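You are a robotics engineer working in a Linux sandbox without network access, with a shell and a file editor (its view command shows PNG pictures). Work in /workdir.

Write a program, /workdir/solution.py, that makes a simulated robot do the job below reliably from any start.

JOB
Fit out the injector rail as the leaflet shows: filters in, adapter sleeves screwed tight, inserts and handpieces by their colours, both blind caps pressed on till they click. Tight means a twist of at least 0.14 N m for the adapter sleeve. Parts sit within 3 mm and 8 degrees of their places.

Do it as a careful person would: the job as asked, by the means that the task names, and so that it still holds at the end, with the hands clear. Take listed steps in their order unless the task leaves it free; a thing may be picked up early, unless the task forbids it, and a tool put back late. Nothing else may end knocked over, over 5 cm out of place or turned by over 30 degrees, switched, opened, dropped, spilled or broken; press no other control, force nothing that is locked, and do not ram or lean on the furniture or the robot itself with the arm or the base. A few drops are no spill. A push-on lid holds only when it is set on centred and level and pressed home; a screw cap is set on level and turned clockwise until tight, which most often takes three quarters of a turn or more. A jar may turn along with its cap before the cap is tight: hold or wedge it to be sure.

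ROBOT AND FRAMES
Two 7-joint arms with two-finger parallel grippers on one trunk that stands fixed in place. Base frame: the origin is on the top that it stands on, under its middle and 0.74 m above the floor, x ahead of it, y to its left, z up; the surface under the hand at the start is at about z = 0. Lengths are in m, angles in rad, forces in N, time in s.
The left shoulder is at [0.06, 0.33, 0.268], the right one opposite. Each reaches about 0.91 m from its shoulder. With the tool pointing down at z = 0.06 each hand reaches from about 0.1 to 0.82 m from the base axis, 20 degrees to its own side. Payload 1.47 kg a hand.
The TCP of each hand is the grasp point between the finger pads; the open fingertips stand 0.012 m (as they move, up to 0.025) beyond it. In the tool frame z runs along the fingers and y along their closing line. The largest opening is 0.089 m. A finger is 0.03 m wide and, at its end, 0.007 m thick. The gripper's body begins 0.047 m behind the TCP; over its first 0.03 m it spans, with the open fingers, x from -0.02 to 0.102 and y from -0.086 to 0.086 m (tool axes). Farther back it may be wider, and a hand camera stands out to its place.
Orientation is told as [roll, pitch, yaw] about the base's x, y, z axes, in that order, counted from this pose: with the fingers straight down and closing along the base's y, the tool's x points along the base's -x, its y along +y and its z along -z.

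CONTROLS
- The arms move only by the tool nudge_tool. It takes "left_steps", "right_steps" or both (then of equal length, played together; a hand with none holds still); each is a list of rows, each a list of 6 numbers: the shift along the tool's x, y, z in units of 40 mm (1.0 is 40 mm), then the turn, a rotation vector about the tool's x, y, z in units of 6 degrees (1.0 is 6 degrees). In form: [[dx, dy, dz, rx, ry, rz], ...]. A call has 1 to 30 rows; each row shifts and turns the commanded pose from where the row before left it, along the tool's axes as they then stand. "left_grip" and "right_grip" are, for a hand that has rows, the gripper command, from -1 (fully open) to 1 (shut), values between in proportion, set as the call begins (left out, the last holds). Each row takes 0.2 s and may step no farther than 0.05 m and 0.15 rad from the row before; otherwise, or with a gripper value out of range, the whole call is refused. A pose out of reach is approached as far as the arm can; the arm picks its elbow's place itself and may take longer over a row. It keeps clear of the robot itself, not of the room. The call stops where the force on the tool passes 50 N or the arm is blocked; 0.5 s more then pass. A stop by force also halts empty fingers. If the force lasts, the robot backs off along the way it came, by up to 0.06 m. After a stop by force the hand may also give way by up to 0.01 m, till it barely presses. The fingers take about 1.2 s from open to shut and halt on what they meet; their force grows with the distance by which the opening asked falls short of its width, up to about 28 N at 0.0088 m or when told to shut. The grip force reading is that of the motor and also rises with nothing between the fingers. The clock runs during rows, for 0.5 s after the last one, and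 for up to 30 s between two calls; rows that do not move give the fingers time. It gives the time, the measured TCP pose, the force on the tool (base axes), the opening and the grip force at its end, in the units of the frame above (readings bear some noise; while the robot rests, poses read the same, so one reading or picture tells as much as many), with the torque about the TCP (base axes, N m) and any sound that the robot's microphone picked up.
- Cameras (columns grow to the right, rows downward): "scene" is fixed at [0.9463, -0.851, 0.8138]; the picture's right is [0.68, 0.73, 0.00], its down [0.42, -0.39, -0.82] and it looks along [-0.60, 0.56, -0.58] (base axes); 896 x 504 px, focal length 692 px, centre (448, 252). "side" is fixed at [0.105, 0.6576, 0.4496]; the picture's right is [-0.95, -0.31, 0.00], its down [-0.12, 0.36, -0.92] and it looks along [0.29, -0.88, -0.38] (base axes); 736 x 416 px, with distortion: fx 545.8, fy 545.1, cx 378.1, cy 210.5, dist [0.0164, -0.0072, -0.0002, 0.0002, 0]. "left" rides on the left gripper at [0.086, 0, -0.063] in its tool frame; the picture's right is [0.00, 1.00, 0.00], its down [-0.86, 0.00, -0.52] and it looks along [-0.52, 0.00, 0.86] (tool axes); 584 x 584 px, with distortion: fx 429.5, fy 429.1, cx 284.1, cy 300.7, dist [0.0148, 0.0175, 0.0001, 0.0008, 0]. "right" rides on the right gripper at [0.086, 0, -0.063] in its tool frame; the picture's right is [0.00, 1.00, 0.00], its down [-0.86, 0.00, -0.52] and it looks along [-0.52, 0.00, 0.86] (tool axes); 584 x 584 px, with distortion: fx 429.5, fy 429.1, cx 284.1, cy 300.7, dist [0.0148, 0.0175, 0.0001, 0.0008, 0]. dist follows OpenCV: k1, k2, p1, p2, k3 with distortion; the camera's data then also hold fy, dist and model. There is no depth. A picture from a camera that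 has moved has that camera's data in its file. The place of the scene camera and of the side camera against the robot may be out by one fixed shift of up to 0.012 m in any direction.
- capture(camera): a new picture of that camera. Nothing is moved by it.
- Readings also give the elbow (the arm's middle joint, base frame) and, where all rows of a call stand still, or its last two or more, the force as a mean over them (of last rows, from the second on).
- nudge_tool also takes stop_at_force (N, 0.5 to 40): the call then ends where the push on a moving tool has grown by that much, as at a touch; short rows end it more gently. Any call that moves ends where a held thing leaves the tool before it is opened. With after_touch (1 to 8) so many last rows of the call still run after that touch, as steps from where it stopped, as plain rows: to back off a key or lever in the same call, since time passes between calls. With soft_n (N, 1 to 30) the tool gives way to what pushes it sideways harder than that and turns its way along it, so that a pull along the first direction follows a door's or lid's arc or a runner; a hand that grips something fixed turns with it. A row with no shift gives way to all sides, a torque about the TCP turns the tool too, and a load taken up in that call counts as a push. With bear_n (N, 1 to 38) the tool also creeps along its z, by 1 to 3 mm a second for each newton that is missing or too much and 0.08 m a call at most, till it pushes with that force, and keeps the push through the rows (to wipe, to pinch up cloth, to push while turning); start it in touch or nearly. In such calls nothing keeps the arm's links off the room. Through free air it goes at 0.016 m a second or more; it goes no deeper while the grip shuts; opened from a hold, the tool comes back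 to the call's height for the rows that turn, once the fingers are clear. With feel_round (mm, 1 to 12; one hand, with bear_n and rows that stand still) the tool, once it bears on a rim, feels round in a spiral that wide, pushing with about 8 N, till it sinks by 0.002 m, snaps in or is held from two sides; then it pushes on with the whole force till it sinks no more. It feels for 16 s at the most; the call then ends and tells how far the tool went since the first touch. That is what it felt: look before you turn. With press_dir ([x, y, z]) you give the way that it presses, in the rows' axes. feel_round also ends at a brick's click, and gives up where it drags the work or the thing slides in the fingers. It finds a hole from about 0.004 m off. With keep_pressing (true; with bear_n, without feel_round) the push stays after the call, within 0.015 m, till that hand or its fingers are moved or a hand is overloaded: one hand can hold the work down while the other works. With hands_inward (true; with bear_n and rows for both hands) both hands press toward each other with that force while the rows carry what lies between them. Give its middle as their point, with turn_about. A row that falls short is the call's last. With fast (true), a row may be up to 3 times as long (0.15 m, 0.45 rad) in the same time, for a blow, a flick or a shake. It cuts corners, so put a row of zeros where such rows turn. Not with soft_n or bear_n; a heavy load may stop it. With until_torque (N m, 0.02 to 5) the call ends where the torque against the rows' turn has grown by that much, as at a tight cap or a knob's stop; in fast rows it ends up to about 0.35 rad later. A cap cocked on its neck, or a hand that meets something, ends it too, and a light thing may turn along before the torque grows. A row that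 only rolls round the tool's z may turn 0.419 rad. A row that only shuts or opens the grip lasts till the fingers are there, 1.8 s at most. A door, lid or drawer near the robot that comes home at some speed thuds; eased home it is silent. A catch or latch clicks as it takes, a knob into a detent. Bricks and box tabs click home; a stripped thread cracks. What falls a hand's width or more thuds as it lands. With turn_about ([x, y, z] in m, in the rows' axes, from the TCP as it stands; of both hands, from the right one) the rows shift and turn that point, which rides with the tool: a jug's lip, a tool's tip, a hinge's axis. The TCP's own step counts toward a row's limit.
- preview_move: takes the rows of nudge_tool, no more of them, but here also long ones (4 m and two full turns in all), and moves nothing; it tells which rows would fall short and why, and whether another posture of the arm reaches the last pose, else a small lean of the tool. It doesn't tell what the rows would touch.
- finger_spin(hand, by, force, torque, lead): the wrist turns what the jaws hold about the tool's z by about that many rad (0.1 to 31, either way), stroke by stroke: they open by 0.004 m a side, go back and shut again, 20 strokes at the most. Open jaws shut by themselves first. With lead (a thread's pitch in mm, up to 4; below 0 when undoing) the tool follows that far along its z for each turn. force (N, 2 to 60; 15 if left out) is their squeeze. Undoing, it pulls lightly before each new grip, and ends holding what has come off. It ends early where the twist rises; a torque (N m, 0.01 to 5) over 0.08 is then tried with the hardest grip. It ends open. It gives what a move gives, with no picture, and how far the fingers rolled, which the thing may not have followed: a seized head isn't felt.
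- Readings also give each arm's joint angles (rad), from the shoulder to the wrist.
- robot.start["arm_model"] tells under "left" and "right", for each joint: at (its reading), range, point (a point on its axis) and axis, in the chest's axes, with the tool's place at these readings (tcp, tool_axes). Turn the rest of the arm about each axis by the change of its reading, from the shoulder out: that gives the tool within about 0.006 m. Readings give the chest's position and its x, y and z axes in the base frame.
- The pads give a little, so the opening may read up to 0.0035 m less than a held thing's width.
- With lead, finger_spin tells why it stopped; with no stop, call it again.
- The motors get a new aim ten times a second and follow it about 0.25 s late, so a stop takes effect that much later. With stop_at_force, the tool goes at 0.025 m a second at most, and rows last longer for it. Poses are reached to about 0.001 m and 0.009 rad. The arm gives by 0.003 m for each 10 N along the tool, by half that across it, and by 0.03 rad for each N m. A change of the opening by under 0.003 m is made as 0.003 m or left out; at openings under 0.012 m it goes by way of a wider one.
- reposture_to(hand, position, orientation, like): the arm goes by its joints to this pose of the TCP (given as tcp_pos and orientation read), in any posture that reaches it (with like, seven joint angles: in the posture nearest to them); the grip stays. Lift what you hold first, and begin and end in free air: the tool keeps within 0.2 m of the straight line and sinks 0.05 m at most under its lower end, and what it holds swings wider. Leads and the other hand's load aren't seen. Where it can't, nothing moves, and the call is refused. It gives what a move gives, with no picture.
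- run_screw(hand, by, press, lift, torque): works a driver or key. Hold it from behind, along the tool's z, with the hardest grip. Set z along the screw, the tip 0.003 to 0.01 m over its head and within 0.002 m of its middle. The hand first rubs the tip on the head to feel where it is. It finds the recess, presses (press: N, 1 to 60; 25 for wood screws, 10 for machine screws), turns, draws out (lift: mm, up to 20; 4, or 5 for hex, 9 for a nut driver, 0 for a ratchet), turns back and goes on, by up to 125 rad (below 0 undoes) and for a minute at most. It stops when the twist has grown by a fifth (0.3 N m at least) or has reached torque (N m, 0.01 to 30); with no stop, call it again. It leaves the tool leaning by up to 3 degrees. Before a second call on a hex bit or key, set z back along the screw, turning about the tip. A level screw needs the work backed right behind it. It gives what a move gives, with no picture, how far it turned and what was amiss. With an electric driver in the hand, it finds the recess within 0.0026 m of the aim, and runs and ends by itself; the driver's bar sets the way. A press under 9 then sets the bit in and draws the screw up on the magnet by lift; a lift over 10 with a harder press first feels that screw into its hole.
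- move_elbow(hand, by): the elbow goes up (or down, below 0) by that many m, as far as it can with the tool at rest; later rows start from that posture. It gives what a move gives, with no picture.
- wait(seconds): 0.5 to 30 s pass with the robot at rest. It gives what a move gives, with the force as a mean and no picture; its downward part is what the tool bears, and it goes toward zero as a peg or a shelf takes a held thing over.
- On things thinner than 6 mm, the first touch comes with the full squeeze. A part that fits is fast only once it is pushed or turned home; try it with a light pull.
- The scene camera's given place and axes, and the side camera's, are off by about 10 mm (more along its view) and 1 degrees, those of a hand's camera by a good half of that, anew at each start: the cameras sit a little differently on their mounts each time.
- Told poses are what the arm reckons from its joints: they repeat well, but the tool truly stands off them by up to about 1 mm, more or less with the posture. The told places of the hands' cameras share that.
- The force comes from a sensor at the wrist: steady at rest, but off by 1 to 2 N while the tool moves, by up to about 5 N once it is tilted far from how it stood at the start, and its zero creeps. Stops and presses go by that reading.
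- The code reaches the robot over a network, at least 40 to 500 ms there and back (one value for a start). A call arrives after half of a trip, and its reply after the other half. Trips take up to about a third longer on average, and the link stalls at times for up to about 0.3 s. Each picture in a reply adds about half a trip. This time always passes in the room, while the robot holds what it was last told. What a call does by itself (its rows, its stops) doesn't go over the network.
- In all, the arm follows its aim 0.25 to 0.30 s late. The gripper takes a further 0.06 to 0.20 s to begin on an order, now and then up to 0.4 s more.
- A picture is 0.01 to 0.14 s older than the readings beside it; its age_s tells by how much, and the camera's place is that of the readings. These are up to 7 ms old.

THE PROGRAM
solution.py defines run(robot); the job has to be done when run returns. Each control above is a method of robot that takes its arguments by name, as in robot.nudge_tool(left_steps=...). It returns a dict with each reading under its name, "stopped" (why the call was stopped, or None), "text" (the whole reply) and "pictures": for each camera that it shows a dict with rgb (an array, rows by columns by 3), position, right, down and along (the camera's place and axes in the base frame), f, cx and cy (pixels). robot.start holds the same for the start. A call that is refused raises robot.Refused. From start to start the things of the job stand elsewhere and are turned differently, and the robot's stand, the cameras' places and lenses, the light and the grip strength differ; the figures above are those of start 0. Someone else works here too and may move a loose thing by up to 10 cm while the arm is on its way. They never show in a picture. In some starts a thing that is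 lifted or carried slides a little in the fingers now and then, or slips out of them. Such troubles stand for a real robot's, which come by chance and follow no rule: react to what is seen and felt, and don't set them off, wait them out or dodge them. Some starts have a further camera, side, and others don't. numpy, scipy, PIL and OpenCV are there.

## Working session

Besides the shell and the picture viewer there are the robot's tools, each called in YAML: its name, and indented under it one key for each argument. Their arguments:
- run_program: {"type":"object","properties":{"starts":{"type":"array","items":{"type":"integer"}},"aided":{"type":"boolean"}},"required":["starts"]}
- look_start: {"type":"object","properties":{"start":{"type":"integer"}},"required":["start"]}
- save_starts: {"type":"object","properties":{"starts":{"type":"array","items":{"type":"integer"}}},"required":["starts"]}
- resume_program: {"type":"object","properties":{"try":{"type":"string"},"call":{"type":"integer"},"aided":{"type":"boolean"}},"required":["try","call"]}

Start 0 reads:
clock: 0.0
left_tcp_pos: [0.4625, 0.0044, 0.3518]
left_orientation: [0.001, 0.0, 0.0]
left_contact_force: [0.0, 0.0, 0.0]
left_wrist_torque: [0.0, 0.0, 0.0]
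left_width: 0.0889
left_grip_force: 0.0
left_joint angles: [0.464, 0.148, 0.241, 1.51, -0.037, 1.489, -2.436]
left_elbow: [0.1381, 0.2771, 0.5502]
right_tcp_pos: [0.3707, -0.3733, 0.3147]
right_orientation: [0.002, 0.002, 0.002]
right_contact_force: [0.0, 0.0, 0.0]
right_wrist_torque: [0.0, 0.0, 0.0]
right_width: 0.0889
right_grip_force: 0.0
right_joint angles: [-0.81, -0.661, 0.487, 2.295, 0.293, 1.457, 2.69]
right_elbow: [-0.021, -0.209, 0.5281]
chest position: [0.0, 0.0, 0.2681]
chest axes: [[1.0, 0.0, 0.0], [0.0, 1.0, 0.0], [0.0, 0.0, 1.0]]
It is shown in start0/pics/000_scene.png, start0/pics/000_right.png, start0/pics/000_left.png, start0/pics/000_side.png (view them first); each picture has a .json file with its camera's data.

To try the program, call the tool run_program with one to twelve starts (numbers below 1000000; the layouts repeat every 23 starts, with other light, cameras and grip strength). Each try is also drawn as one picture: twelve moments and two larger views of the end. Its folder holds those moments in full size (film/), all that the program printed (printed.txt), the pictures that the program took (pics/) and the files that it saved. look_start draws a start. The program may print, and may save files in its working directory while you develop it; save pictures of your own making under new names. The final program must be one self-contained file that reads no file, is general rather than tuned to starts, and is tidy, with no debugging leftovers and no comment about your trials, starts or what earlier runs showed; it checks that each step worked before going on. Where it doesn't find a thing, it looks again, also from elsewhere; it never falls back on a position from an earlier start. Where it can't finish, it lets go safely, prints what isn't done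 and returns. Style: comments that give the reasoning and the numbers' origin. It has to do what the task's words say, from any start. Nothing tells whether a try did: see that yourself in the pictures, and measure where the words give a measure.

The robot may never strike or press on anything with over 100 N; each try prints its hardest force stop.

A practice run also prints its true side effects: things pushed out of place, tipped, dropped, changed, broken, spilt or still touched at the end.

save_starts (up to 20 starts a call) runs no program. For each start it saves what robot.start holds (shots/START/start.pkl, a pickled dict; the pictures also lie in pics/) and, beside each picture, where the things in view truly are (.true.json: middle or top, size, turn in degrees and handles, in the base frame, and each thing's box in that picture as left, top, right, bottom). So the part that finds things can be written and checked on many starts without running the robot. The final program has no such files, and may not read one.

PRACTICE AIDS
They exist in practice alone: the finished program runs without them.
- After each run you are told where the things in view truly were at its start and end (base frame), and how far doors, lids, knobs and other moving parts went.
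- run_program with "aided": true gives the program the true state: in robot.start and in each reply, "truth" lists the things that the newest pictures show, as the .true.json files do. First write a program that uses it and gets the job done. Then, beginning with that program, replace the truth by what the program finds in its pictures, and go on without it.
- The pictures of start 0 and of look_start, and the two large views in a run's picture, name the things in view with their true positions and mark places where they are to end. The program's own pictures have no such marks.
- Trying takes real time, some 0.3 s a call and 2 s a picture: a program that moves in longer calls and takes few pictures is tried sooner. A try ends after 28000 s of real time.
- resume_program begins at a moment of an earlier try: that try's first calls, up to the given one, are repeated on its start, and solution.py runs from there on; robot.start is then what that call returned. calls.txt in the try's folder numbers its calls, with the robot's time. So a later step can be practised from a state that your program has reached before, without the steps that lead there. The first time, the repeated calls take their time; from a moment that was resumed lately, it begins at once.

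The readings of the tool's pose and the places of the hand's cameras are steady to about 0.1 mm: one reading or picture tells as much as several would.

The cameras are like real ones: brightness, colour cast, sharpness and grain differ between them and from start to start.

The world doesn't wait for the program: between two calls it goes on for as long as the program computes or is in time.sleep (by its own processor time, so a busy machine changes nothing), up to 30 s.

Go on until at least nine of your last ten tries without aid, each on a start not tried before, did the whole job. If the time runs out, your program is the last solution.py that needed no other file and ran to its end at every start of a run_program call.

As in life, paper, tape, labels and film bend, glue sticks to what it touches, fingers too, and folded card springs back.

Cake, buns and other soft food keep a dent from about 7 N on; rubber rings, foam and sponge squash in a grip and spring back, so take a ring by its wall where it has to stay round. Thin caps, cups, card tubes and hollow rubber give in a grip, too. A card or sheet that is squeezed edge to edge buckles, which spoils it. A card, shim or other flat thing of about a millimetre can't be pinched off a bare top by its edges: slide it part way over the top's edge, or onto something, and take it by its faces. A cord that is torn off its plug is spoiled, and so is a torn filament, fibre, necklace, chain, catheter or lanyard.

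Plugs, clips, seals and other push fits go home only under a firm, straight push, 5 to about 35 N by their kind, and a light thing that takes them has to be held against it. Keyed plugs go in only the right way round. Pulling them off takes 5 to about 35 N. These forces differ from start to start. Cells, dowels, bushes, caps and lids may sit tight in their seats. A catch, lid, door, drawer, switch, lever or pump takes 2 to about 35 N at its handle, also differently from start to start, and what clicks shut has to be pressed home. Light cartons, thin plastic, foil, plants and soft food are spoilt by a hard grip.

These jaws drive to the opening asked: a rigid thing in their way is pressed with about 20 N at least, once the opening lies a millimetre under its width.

```bash
cd /workdir; ls -laR . | head -60; nproc; python3 -c "import cv2, numpy, scipy; print(cv2.__version__, numpy.__version__, scipy.__version__)"
```

```text
.:
total 16
drwxr-xr-x  4 agent agent 4096 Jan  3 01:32 .
drwxr-xr-x 22 root  root  4096 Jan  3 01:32 ..
drwxr-xr-x  2 agent agent 4096 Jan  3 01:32 pics
drwxr-xr-x  3 agent agent 4096 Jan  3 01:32 start0

./pics:
total 8
drwxr-xr-x 2 agent agent 4096 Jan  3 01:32 .
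drwxr-xr-x 4 agent agent 4096 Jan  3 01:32 ..

./start0:
total 12
drwxr-xr-x 3 agent agent 4096 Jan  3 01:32 .
drwxr-xr-x 4 agent agent 4096 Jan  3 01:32 ..
drwxr-xr-x 2 agent agent 4096 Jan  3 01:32 pics

./start0/pics:
total 1968
drwxr-xr-x 2 agent agent   4096 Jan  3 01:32 .
drwxr-xr-x 3 agent agent   4096 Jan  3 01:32 ..
-rw-r--r-- 1 agent agent    271 Jan  1  1970 000_left.json
-rw-r--r-- 1 agent agent 502300 Jan  1  1970 000_left.png
-rw-r--r-- 1 agent agent    273 Jan  1  1970 000_right.json
-rw-r--r-- 1 agent agent 431904 Jan  1  1970 000_right.png
-rw-r--r-- 1 agent agent    197 Jan  1  1970 000_scene.json
-rw-r--r-- 1 agent agent 636116 Jan  1  1970 000_scene.png
-rw-r--r-- 1 agent agent    274 Jan  1  1970 000_side.json
-rw-r--r-- 1 agent agent 412959 Jan  1  1970 000_side.png
2
4.12.0 2.3.5 1.16.1
```

View /workdir/start0/pics/000_scene.png

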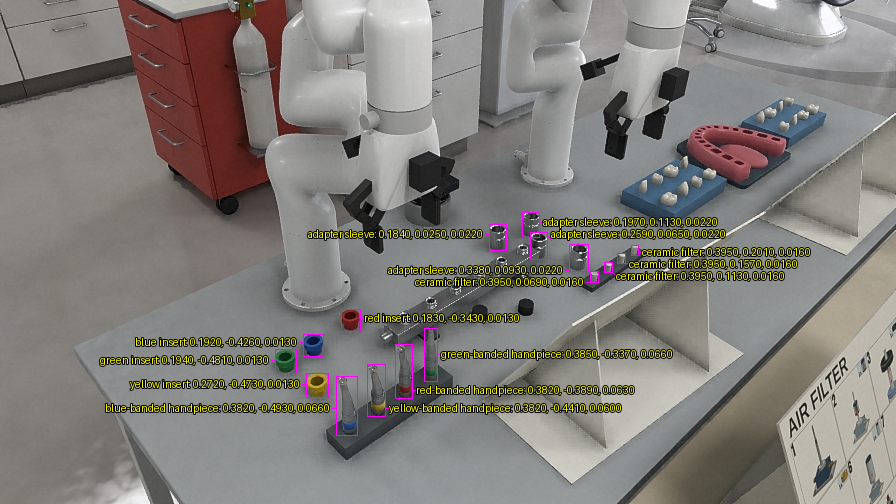

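View /workdir/start0/pics/000_right.png

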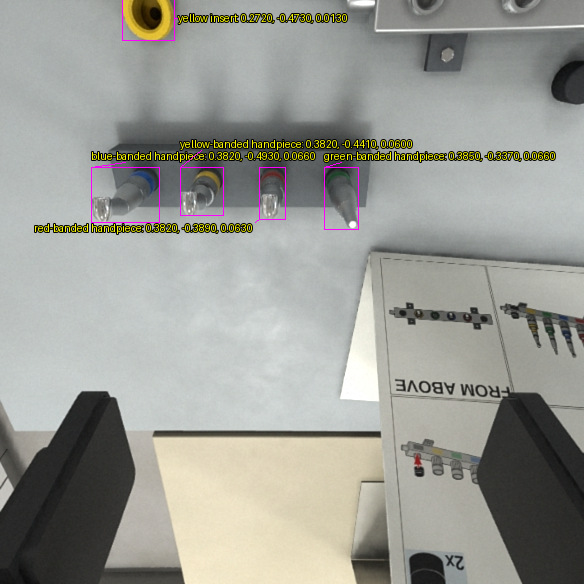

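View /workdir/start0/pics/000_left.png

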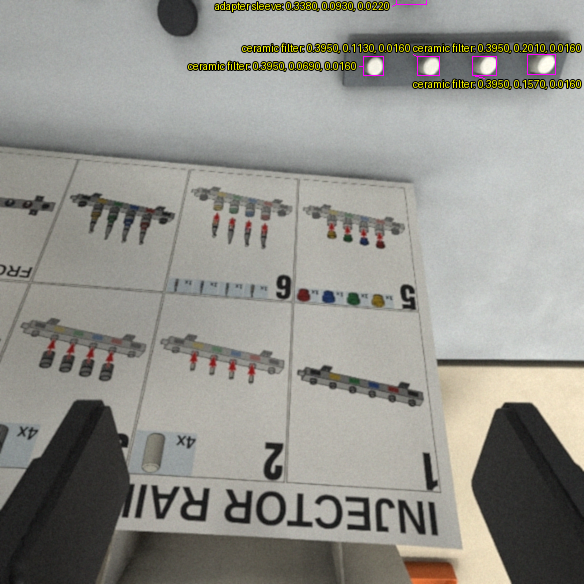

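View /workdir/start0/pics/000_side.png

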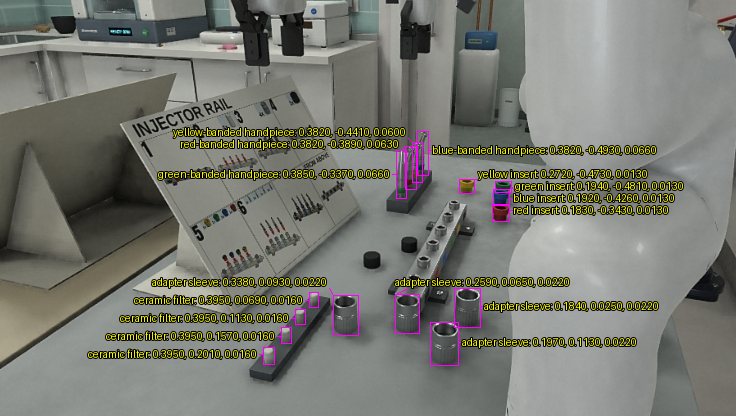

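save_starts:
  starts: [0,1,2,3,4,5,6,7,8,9,10,11]

```text
shots/0: start.pkl, pics/000_scene.true.json, pics/000_right.true.json, pics/000_left.true.json, pics/000_side.true.json
shots/1: start.pkl, pics/000_scene.true.json, pics/000_right.true.json, pics/000_left.true.json, pics/000_side.true.json
shots/2: start.pkl, pics/000_scene.true.json, pics/000_right.true.json, pics/000_left.true.json, pics/000_side.true.json
shots/3: start.pkl, pics/000_scene.true.json, pics/000_right.true.json, pics/000_left.true.json, pics/000_side.true.json
shots/4: start.pkl, pics/000_scene.true.json, pics/000_right.true.json, pics/000_left.true.json, pics/000_side.true.json
shots/5: start.pkl, pics/000_scene.true.json, pics/000_right.true.json, pics/000_left.true.json, pics/000_side.true.json
shots/6: start.pkl, pics/000_scene.true.json, pics/000_right.true.json, pics/000_left.true.json, pics/000_side.true.json
shots/7: start.pkl, pics/000_scene.true.json, pics/000_right.true.json, pics/000_left.true.json, pics/000_side.true.json
shots/8: start.pkl, pics/000_scene.true.json, pics/000_right.true.json, pics/000_left.true.json, pics/000_side.true.json
shots/9: start.pkl, pics/000_scene.true.json, pics/000_right.true.json, pics/000_left.true.json, pics/000_side.true.json
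shots/10: start.pkl, pics/000_scene.true.json, pics/000_right.true.json, pics/000_left.true.json, pics/000_side.true.json
shots/11: start.pkl, pics/000_scene.true.json, pics/000_right.true.json, pics/000_left.true.json, pics/000_side.true.json
```

```bash
cd /workdir; cat start0/pics/*.json; ls -R shots | head -40
```

```text
{"position": [0.3765, 0.0036, 0.4144], "right": [0.0018, 1.0, 0.0016], "down": [0.8552, -0.0024, 0.5182], "along": [0.5182, 0.0004, -0.8552], "f": 429.5, "cx": 284.1, "cy": 300.7, "fy": 429.1, "dist": [0.0148, 0.0175, 0.0001, 0.0008, 0], "model": "radial", "age_s": 0.13}{"position": [0.2845, -0.3731, 0.3783], "right": [-0.0006, 1.0, 0.0014], "down": [0.8564, -0.0003, 0.5162], "along": [0.5162, 0.0015, -0.8564], "f": 429.5, "cx": 284.1, "cy": 300.7, "fy": 429.1, "dist": [0.0148, 0.0175, 0.0001, 0.0008, 0], "model": "radial", "age_s": 0.13}{"position": [0.9463, -0.851, 0.8138], "right": [0.6839, 0.7295, 0.0], "down": [0.4201, -0.3939, -0.8175], "along": [-0.5964, 0.5591, -0.5759], "f": 692.4, "cx": 448.0, "cy": 252.0, "age_s": 0.128}{"position": [0.105, 0.6576, 0.4496], "right": [-0.9507, -0.31, 0.0], "down": [-0.1188, 0.3644, -0.9236], "along": [0.2863, -0.8781, -0.3832], "f": 545.8, "cx": 378.1, "cy": 210.5, "fy": 545.1, "dist": [0.0164, -0.0072, -0.0002, 0.0002, 0], "model": "radial", "age_s": 0.12}shots:
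0
1
10
11
2
3
4
5
6
7
8
9

shots/0:
pics
start.pkl

shots/0/pics:
000_left.json
000_left.png
000_left.true.json
000_right.json
000_right.png
000_right.true.json
000_scene.json
000_scene.png
000_scene.true.json
000_side.json
000_side.png
000_side.true.json

shots/1:
pics
start.pkl

shots/1/pics:
000_left.json
000_left.png
000_left.true.json
```

save_starts:
  starts: [12,13,14,15,16,17,18,19,20,21,22,23,24,46]

```text
shots/12: start.pkl, pics/000_scene.true.json, pics/000_right.true.json, pics/000_left.true.json, pics/000_side.true.json
shots/13: start.pkl, pics/000_scene.true.json, pics/000_right.true.json, pics/000_left.true.json, pics/000_side.true.json
shots/14: start.pkl, pics/000_scene.true.json, pics/000_right.true.json, pics/000_left.true.json, pics/000_side.true.json
shots/15: start.pkl, pics/000_scene.true.json, pics/000_right.true.json, pics/000_left.true.json, pics/000_side.true.json
shots/16: start.pkl, pics/000_scene.true.json, pics/000_right.true.json, pics/000_left.true.json, pics/000_side.true.json
shots/17: start.pkl, pics/000_scene.true.json, pics/000_right.true.json, pics/000_left.true.json, pics/000_side.true.json
shots/18: start.pkl, pics/000_scene.true.json, pics/000_right.true.json, pics/000_left.true.json, pics/000_side.true.json
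shots/19: start.pkl, pics/000_scene.true.json, pics/000_right.true.json, pics/000_left.true.json, pics/000_side.true.json
shots/20: start.pkl, pics/000_scene.true.json, pics/000_right.true.json, pics/000_left.true.json, pics/000_side.true.json
shots/21: start.pkl, pics/000_scene.true.json, pics/000_right.true.json, pics/000_left.true.json, pics/000_side.true.json
shots/22: start.pkl, pics/000_scene.true.json, pics/000_right.true.json, pics/000_left.true.json, pics/000_side.true.json
shots/23: start.pkl, pics/000_scene.true.json, pics/000_right.true.json, pics/000_left.true.json, pics/000_side.true.json
shots/24: start.pkl, pics/000_scene.true.json, pics/000_right.true.json, pics/000_left.true.json, pics/000_side.true.json
shots/46: start.pkl, pics/000_scene.true.json, pics/000_right.true.json, pics/000_left.true.json, pics/000_side.true.json
```

```bash
cd /workdir; cat shots/0/pics/000_scene.true.json; echo; cat shots/0/pics/000_right.true.json; python3 -c "
import pickle
d=pickle.load(open('shots/0/start.pkl','rb'))
for k,v in d.items():
    if k!='pictures': print(k, v)
print(d['pictures']['left'].keys())
"
```

```text
{"time_s": 0.0, "things": [{"name": "ceramic filter", "centre": [0.395, 0.201, 0.016], "size": [0.012, 0.012, 0.024], "yaw": -90.0, "tilt": 0, "foot_top_z": [0.004, 0.028], "box": [631, 245, 638, 255]}, {"name": "red insert", "centre": [0.183, -0.343, 0.013], "size": [0.032, 0.032, 0.026], "yaw": -77.0, "tilt": 0, "foot_top_z": [0.0, 0.026], "box": [341, 309, 360, 331]}, {"name": "red-banded handpiece", "centre": [0.382, -0.389, 0.063], "size": [0.025, 0.019, 0.113], "yaw": -180.0, "tilt": 0, "foot_top_z": [0.006, 0.119], "box": [395, 344, 412, 398]}, {"name": "ceramic filter", "centre": [0.395, 0.157, 0.016], "size": [0.012, 0.012, 0.024], "yaw": -90.0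, "tilt": 0, "foot_top_z": [0.004, 0.028], "box": [617, 253, 625, 263]}, {"name": "blue insert", "centre": [0.192, -0.426, 0.013], "size": [0.032, 0.032, 0.026], "yaw": -68.0, "tilt": 0, "foot_top_z": [0.0, 0.026], "box": [303, 334, 323, 356]}, {"name": "blue-banded handpiece", "centre": [0.382, -0.493, 0.066], "size": [0.025, 0.019, 0.119], "yaw": 180.0, "tilt": 0, "foot_top_z": [0.006, 0.125], "box": [336, 376, 357, 435]}, {"name": "ceramic filter", "centre": [0.395, 0.113, 0.016], "size": [0.012, 0.012, 0.024], "yaw": -90.0, "tilt": 0, "foot_top_z": [0.004, 0.028], "box": [604, 262, 612, 272]}, {"name": "green insert", "centre": [0.194, -0.481, 0.013], "size": [0.032, 0.032, 0.026], "yaw": -95.0, "tilt": 0, "foot_top_z": [0.0, 0.026], "box": [275, 349, 296, 373]}, {"name": "green-banded handpiece", "centre": [0.385, -0.337, 0.066], "size": [0.019, 0.019, 0.119], "yaw": -180.0, "tilt": 0, "foot_top_z": [0.006, 0.125], "box": [424, 328, 437, 381]}, {"name": "ceramic filter", "centre": [0.395, 0.069, 0.016], "size": [0.012, 0.012, 0.024], "yaw": -90.0, "tilt": 0, "foot_top_z": [0.004, 0.028], "box": [590, 271, 598, 282]}, {"name": "yellow insert", "centre": [0.272, -0.473, 0.013], "size": [0.032, 0.032, 0.026], "yaw": -80.0, "tilt": 0, "foot_top_z": [0.0, 0.026], "box": [306, 373, 328, 397]}, {"name": "yellow-banded handpiece", "centre": [0.382, -0.441, 0.06], "size": [0.025, 0.019, 0.107], "yaw": -180.0, "tilt": 0, "foot_top_z": [0.006, 0.113], "box": [367, 364, 385, 416]}, {"name": "adapter sleeve", "centre": [0.259, 0.065, 0.022], "size": [0.032, 0.032, 0.043], "yaw": -127.0, "tilt": 0, "foot_top_z": [0.0, 0.043], "box": [530, 232, 547, 259]}, {"name": "adapter sleeve", "centre": [0.197, 0.113, 0.022], "size": [0.032, 0.032, 0.043], "yaw": -116.0, "tilt": 0, "foot_top_z":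 [0.0, 0.043], "box": [522, 212, 539, 237]}, {"name": "adapter sleeve", "centre": [0.184, 0.025, 0.022], "size": [0.032, 0.032, 0.043], "yaw": -63.0, "tilt": 0, "foot_top_z": [0.0, 0.043], "box": [489, 224, 506, 250]}, {"name": "adapter sleeve", "centre": [0.338, 0.093, 0.022], "size": [0.032, 0.032, 0.043], "yaw": -74.0, "tilt": 0, "foot_top_z": [0.0, 0.043], "box": [569, 244, 588, 271]}]}
{"time_s": 0.0, "things": [{"name": "ceramic filter", "centre": [0.395, 0.201, 0.016], "size": [0.012, 0.012, 0.024], "yaw": -90.0, "tilt": 0, "foot_top_z": [0.004, 0.028]}, {"name": "red insert", "centre": [0.183, -0.343, 0.013], "size": [0.032, 0.032, 0.026], "yaw": -77.0, "tilt": 0, "foot_top_z": [0.0, 0.026]}, {"name": "red-banded handpiece", "centre": [0.382, -0.389, 0.063], "size": [0.025, 0.019, 0.113], "yaw": -180.0, "tilt": 0, "foot_top_z": [0.006, 0.119], "box": [259, 167, 285, 219]}, {"name": "ceramic filter", "centre": [0.395, 0.157, 0.016], "size": [0.012, 0.012, 0.024], "yaw": -90.0, "tilt": 0, "foot_top_z": [0.004, 0.028]}, {"name": "blue insert", "centre": [0.192, -0.426, 0.013], "size": [0.032, 0.032, 0.026], "yaw": -68.0, "tilt": 0, "foot_top_z": [0.0, 0.026]}, {"name": "blue-banded handpiece", "centre": [0.382, -0.493, 0.066], "size": [0.025, 0.019, 0.119], "yaw": 180.0, "tilt": 0, "foot_top_z": [0.006, 0.125], "box": [91, 167, 159, 222]}, {"name": "ceramic filter", "centre": [0.395, 0.113, 0.016], "size": [0.012, 0.012, 0.024], "yaw": -90.0, "tilt": 0, "foot_top_z": [0.004, 0.028]}, {"name": "green insert", "centre": [0.194, -0.481, 0.013], "size": [0.032, 0.032, 0.026], "yaw": -95.0, "tilt": 0, "foot_top_z": [0.0, 0.026]}, {"name": "green-banded handpiece", "centre": [0.385, -0.337, 0.066], "size": [0.019, 0.019, 0.119], "yaw": -180.0, "tilt": 0, "foot_top_z": [0.006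, 0.125], "box": [324, 167, 358, 229]}, {"name": "ceramic filter", "centre": [0.395, 0.069, 0.016], "size": [0.012, 0.012, 0.024], "yaw": -90.0, "tilt": 0, "foot_top_z": [0.004, 0.028]}, {"name": "yellow insert", "centre": [0.272, -0.473, 0.013], "size": [0.032, 0.032, 0.026], "yaw": -80.0, "tilt": 0, "foot_top_z": [0.0, 0.026], "box": [122, -2, 174, 40]}, {"name": "yellow-banded handpiece", "centre": [0.382, -0.441, 0.06], "size": [0.025, 0.019, 0.107], "yaw": -180.0, "tilt": 0, "foot_top_z": [0.006, 0.113], "box": [180, 167, 223, 215]}, {"name": "adapter sleeve", "centre": [0.259, 0.065, 0.022], "size": [0.032, 0.032, 0.043], "yaw": -127.0, "tilt": 0, "foot_top_z": [0.0, 0.043]}, {"name": "adapter sleeve", "centre": [0.197, 0.113, 0.022], "size": [0.032, 0.032, 0.043], "yaw": -116.0, "tilt": 0, "foot_top_z": [0.0, 0.043]}, {"name": "adapter sleeve", "centre": [0.184, 0.025, 0.022], "size": [0.032, 0.032, 0.043], "yaw": -63.0, "tilt": 0, "foot_top_z": [0.0, 0.043]}, {"name": "adapter sleeve", "centre": [0.338, 0.093, 0.022], "size": [0.032, 0.032, 0.043], "yaw": -74.0, "tilt": 0, "foot_top_z": [0.0, 0.043]}]}stopped None
text clock: 0.0
left_tcp_pos: [0.4625, 0.0044, 0.3518]
left_orientation: [0.001, 0.0, 0.0]
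left_contact_force: [0.0, 0.0, 0.0]
left_wrist_torque: [0.0, 0.0, 0.0]
left_width: 0.0889
left_grip_force: 0.0
left_joint angles: [0.464, 0.148, 0.241, 1.51, -0.037, 1.489, -2.436]
left_elbow: [0.1381, 0.2771, 0.5502]
right_tcp_pos: [0.3707, -0.3733, 0.3147]
right_orientation: [0.002, 0.002, 0.002]
right_contact_force: [0.0, 0.0, 0.0]
right_wrist_torque: [0.0, 0.0, 0.0]
right_width: 0.0889
right_grip_force: 0.0
right_joint angles: [-0.81, -0.661, 0.487, 2.295, 0.293, 1.457, 2.69]
right_elbow: [-0.021, -0.209, 0.5281]
chest position: [0.0, 0.0, 0.2681]
chest axes: [[1.0, 0.0, 0.0], [0.0, 1.0, 0.0], [0.0, 0.0, 1.0]]
clock 0.0
left_tcp_pos [0.4625, 0.0044, 0.3518]
left_orientation [0.001, 0.0, 0.0]
left_contact_force [0.0, 0.0, 0.0]
left_wrist_torque [0.0, 0.0, 0.0]
left_width 0.0889
left_grip_force 0.0
left_joint angles [0.464, 0.148, 0.241, 1.51, -0.037, 1.489, -2.436]
left_elbow [0.1381, 0.2771, 0.5502]
right_tcp_pos [0.3707, -0.3733, 0.3147]
right_orientation [0.002, 0.002, 0.002]
right_contact_force [0.0, 0.0, 0.0]
right_wrist_torque [0.0, 0.0, 0.0]
right_width 0.0889
right_grip_force 0.0
right_joint angles [-0.81, -0.661, 0.487, 2.295, 0.293, 1.457, 2.69]
right_elbow [-0.021, -0.209, 0.5281]
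chest position [0.0, 0.0, 0.2681]
chest axes [[1.0, 0.0, 0.0], [0.0, 1.0, 0.0], [0.0, 0.0, 1.0]]
arm_model {'left': {'at': [0.46461, 0.1487, 0.2412, 1.51041, -0.03683, 1.48789, -2.43578], 'range': [[-3.05433, 3.05433], [-2.02458, 2.05949], [-3.05433, 3.05433], [-0.05236, 3.15905], [-3.05433, 3.05433], [-1.65806, 3.10669], [-3.05433, 3.05433]], 'point': [[0.06, 0.33, 0.0], [0.06, 0.33, 0.0], [0.0988, 0.3106, 0.2898], [0.1382, 0.2768, 0.2823], [0.4047, 0.0532, 0.3307], [0.4047, 0.0532, 0.3307], [0.4625, 0.004, 0.2336]], 'axis': [[0.0, 0.0, -1.0], [0.448, 0.894, 0.0], [-0.1324, 0.0663, -0.989], [0.6462, 0.7623, -0.0354], [-0.7582, 0.6466, 0.0839], [0.649, 0.7608, 0.0013], [0.0, -0.0017, 1.0]], 'slides': [False, False, False, False, False, False, False], 'tcp': [0.4625, 0.0043, 0.0838], 'tool_axes': [[-1.0, 0.0005, 0.0], [0.0005, 1.0, 0.0017], [0.0, 0.0017, -1.0]]}, 'right': {'at': [-0.81001, -0.66183, 0.4866, 2.29493, 0.29391, 1.45735, 2.6899], 'range': [[-3.05433, 3.05433], [-2.02458, 2.05949], [-3.05433, 3.05433], [-0.05236, 3.15905], [-3.05433, 3.05433], [-1.65806, 3.10669], [-3.05433, 3.05433]], 'point': [[0.06, -0.33, 0.0], [0.06, -0.33, 0.0], [-0.0642, -0.1996, 0.2312], [-0.0211, -0.2092, 0.2597], [0.3027, -0.3406, 0.2938], [0.3027, -0.3406, 0.2938], [0.371, -0.3735, 0.1966]], 'axis': [[0.0, 0.0, 1.0], [0.7243, 0.6895, 0.0], [-0.4238, 0.4451, 0.7888], [0.3859, 0.8766, -0.2874], [0.8946, -0.4317, -0.1157], [0.4347, 0.9006, 0.0004], [-0.0021, 0.0015, -1.0]], 'slides': [False, False, False, False, False, False, False], 'tcp': [0.3706, -0.3732, 0.0468], 'tool_axes': [[-1.0, -0.002, 0.0021], [-0.002, 1.0, 0.0015], [-0.0021, 0.0015, -1.0]]}}
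dict_keys(['position', 'right', 'down', 'along', 'f', 'cx', 'cy', 'fy', 'dist', 'model', 'age_s', 'rgb'])
```

View /workdir/shots/0/pics/000_scene.png

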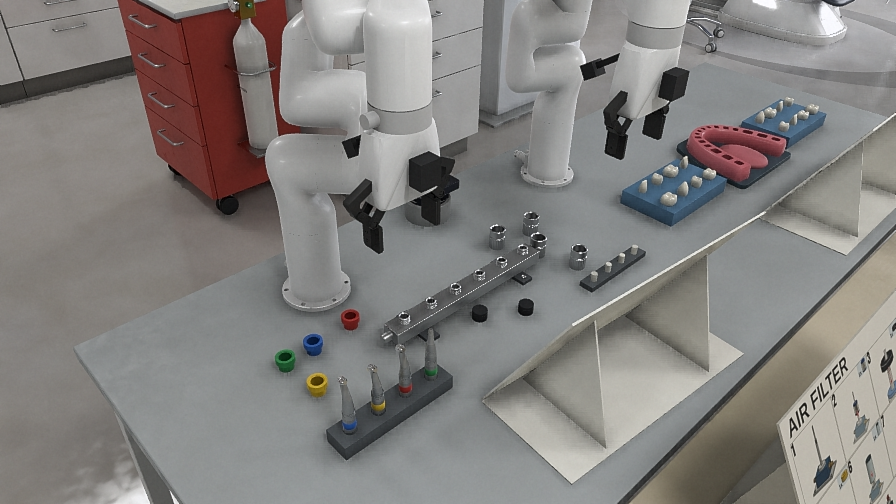

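```bash
cd /workdir; mkdir -p tmp; cat > tools_mont.py <<'E'
import cv2,sys,numpy as np
def mont(ims,cols,w=None):
    h0,w0=ims[0].shape[:2]
    if w: h0=int(h0*w/w0); w0=w
    ims=[cv2.resize(i,(w0,h0),interpolation=cv2.INTER_AREA if i.shape[1]>w0 else cv2.INTER_CUBIC) for i in ims]
    while len(ims)%cols: ims.append(np.zeros_like(ims[0]))
    return np.vstack([np.hstack(ims[i:i+cols]) for i in range(0,len(ims),cols)])
E
python3 -c "
from tools_mont import *
for k,r in enumerate([range(0,12),range(12,24)]):
    ims=[]
    for s in r:
        im=cv2.imread(f'shots/{s}/pics/000_scene.png'); cv2.putText(im,str(s),(10,40),0,1.4,(0,255,255),3); ims.append(im)
    cv2.imwrite(f'tmp/m{k}.png',mont(ims,3,660))
"
python3 - <<'E'
import json,pickle
for s in list(range(25))+[46]:
    d=pickle.load(open(f'/workdir/shots/{s}/start.pkl','rb'))
    t=json.load(open(f'/workdir/shots/{s}/pics/000_scene.true.json'))['things']
    print(s,list(d['pictures']),d['left_tcp_pos'],d['right_tcp_pos'],d['chest position'],d['pictures']['scene']['position'],len(t), set(x['name'].split()[-1] for x in t))
E
```

```text
0 ['scene', 'right', 'left', 'side'] [0.4625, 0.0044, 0.3518] [0.3707, -0.3733, 0.3147] [0.0, 0.0, 0.2681] [ 0.9463 -0.851   0.8138] 16 {'filter', 'handpiece', 'sleeve', 'insert'}
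1 ['scene', 'right', 'left', 'side'] [0.4585, 0.0597, 0.3591] [0.2497, -0.6826, 0.3377] [-0.0001, -0.0001, 0.268] [ 0.7464 -0.766   0.7344] 16 {'filter', 'handpiece', 'sleeve', 'insert'}
2 ['scene', 'right', 'left', 'side'] [0.5213, 0.013, 0.2815] [0.3542, -0.2978, 0.3328] [-0.0001, -0.0, 0.2679] [-0.1491  0.2954  0.8162] 16 {'filter', 'handpiece', 'sleeve', 'insert'}
3 ['scene', 'right', 'left', 'side'] [0.4626, -0.0044, 0.2842] [0.3978, -0.443, 0.3407] [0.0001, -0.0001, 0.2679] [ 0.8727 -0.0073  0.6933] 16 {'filter', 'handpiece', 'sleeve', 'insert'}
4 ['scene', 'right', 'left', 'side'] [0.5383, 0.0227, 0.2899] [0.3855, -0.3964, 0.3322] [0.0, 0.0001, 0.2681] [-0.1328  0.2078  0.8757] 16 {'filter', 'handpiece', 'sleeve', 'insert'}
5 ['scene', 'right', 'left', 'side'] [0.3872, 0.0605, 0.3282] [0.4836, -0.4139, 0.2921] [0.0, 0.0001, 0.2679] [0.8172 0.3123 0.5969] 16 {'filter', 'handpiece', 'sleeve', 'insert'}
6 ['scene', 'right', 'left', 'side'] [0.4625, -0.0171, 0.3102] [0.393, -0.4595, 0.3409] [-0.0001, -0.0, 0.2678] [0.3352 0.5521 0.6797] 16 {'filter', 'handpiece', 'sleeve', 'insert'}
7 ['scene', 'right', 'left', 'side'] [0.4624, -0.0266, 0.3097] [0.389, -0.3891, 0.2926] [-0.0001, -0.0001, 0.2682] [ 0.8174 -0.4635  0.6875] 16 {'filter', 'handpiece', 'sleeve', 'insert'}
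8 ['scene', 'right', 'left', 'side'] [0.4623, 0.0247, 0.3313] [0.3638, -0.391, 0.3257] [-0.0, -0.0, 0.268] [0.392  0.5699 0.6099] 16 {'filter', 'handpiece', 'sleeve', 'insert'}
9 ['scene', 'right', 'left', 'side'] [0.4624, -0.0105, 0.3119] [0.4215, -0.4242, 0.3333] [0.0, 0.0001, 0.2679] [0.8083 0.2861 0.6026] 16 {'filter', 'handpiece', 'sleeve', 'insert'}
10 ['scene', 'right', 'left', 'side'] [0.3885, 0.0486, 0.2861] [0.4312, -0.399, 0.3215] [0.0, 0.0, 0.2681] [0.8616 0.2636 1.1208] 16 {'filter', 'handpiece', 'sleeve', 'insert'}
11 ['scene', 'right', 'left', 'side'] [0.4625, 0.0133, 0.3471] [0.3498, -0.3037, 0.3514] [0.0, 0.0001, 0.2681] [ 1.0992 -0.4225  0.9383] 16 {'filter', 'handpiece', 'sleeve', 'insert'}
12 ['scene', 'right', 'left', 'side'] [0.4593, 0.0583, 0.2693] [0.4223, -0.4818, 0.2678] [0.0001, 0.0001, 0.268] [0.8185 0.2649 0.6271] 16 {'filter', 'handpiece', 'sleeve', 'insert'}
13 ['scene', 'right', 'left', 'side'] [0.4627, 0.014, 0.3226] [0.2523, -0.6816, 0.3329] [-0.0001, -0.0002, 0.2681] [ 0.7239 -0.6886  0.7841] 16 {'filter', 'handpiece', 'sleeve', 'insert'}
14 ['scene', 'right', 'left', 'side'] [0.3899, 0.0309, 0.3277] [0.3928, -0.4666, 0.3614] [0.0001, 0.0001, 0.2679] [ 0.7499 -0.3121  0.8189] 16 {'filter', 'handpiece', 'sleeve', 'insert'}
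15 ['scene', 'right', 'left', 'side'] [0.4623, 0.0168, 0.2655] [0.2282, -0.6937, 0.2623] [-0.0001, -0.0001, 0.2679] [ 0.8347 -0.7463  0.635 ] 16 {'filter', 'handpiece', 'sleeve', 'insert'}
16 ['scene', 'right', 'left', 'side'] [0.3892, -0.0403, 0.3341] [0.405, -0.4128, 0.291] [0.0, 0.0, 0.2681] [0.9969 0.0743 1.0597] 16 {'filter', 'handpiece', 'sleeve', 'insert'}
17 ['scene', 'right', 'left', 'side'] [0.4625, -0.0267, 0.3064] [0.2268, -0.6943, 0.2716] [-0.0002, -0.0, 0.268] [ 0.7216 -0.8391  0.6733] 16 {'filter', 'handpiece', 'sleeve', 'insert'}
18 ['scene', 'right', 'left', 'side'] [0.4622, -0.0185, 0.359] [0.3592, -0.2909, 0.3419] [-0.0001, -0.0, 0.268] [0.7518 0.3544 0.613 ] 16 {'filter', 'handpiece', 'sleeve', 'insert'}
19 ['scene', 'right', 'left', 'side'] [0.5144, 0.0631, 0.3586] [0.3397, -0.3137, 0.3594] [-0.0001, 0.0, 0.2681] [ 0.7785 -0.6343  1.1159] 16 {'filter', 'handpiece', 'sleeve', 'insert'}
20 ['scene', 'right', 'left', 'side'] [0.5464, 0.0646, 0.2633] [0.3361, -0.3181, 0.3512] [0.0, -0.0, 0.268] [0.4941 0.5474 0.6069] 16 {'filter', 'handpiece', 'sleeve', 'insert'}
21 ['scene', 'right', 'left', 'side'] [0.4622, 0.027, 0.3423] [0.3814, -0.374, 0.3029] [0.0002, -0.0001, 0.268] [-0.1029  0.2435  0.8462] 16 {'filter', 'handpiece', 'sleeve', 'insert'}
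22 ['scene', 'right', 'left', 'side'] [0.3757, 0.519, 0.3547] [0.4628, 0.0031, 0.3407] [0.0, -0.0001, 0.2681] [0.6455 0.5883 0.7775] 16 {'filter', 'handpiece', 'sleeve', 'insert'}
23 ['scene', 'right', 'left', 'side'] [0.4624, 0.0137, 0.3022] [0.2329, -0.6913, 0.3089] [0.0, -0.0001, 0.2681] [0.8846 0.1443 0.705 ] 16 {'filter', 'handpiece', 'sleeve', 'insert'}
24 ['scene', 'right', 'left', 'side'] [0.3904, 0.0278, 0.3208] [0.3733, -0.2733, 0.3293] [-0.0001, 0.0, 0.268] [ 0.1474 -0.8584  0.6688] 16 {'filter', 'handpiece', 'sleeve', 'insert'}
46 ['scene', 'right', 'left', 'side'] [0.507, 0.0272, 0.3431] [0.3652, -0.4299, 0.3148] [0.0001, -0.0002, 0.2678] [ 0.6453 -0.6471  0.7148] 16 {'filter', 'handpiece', 'sleeve', 'insert'}
```

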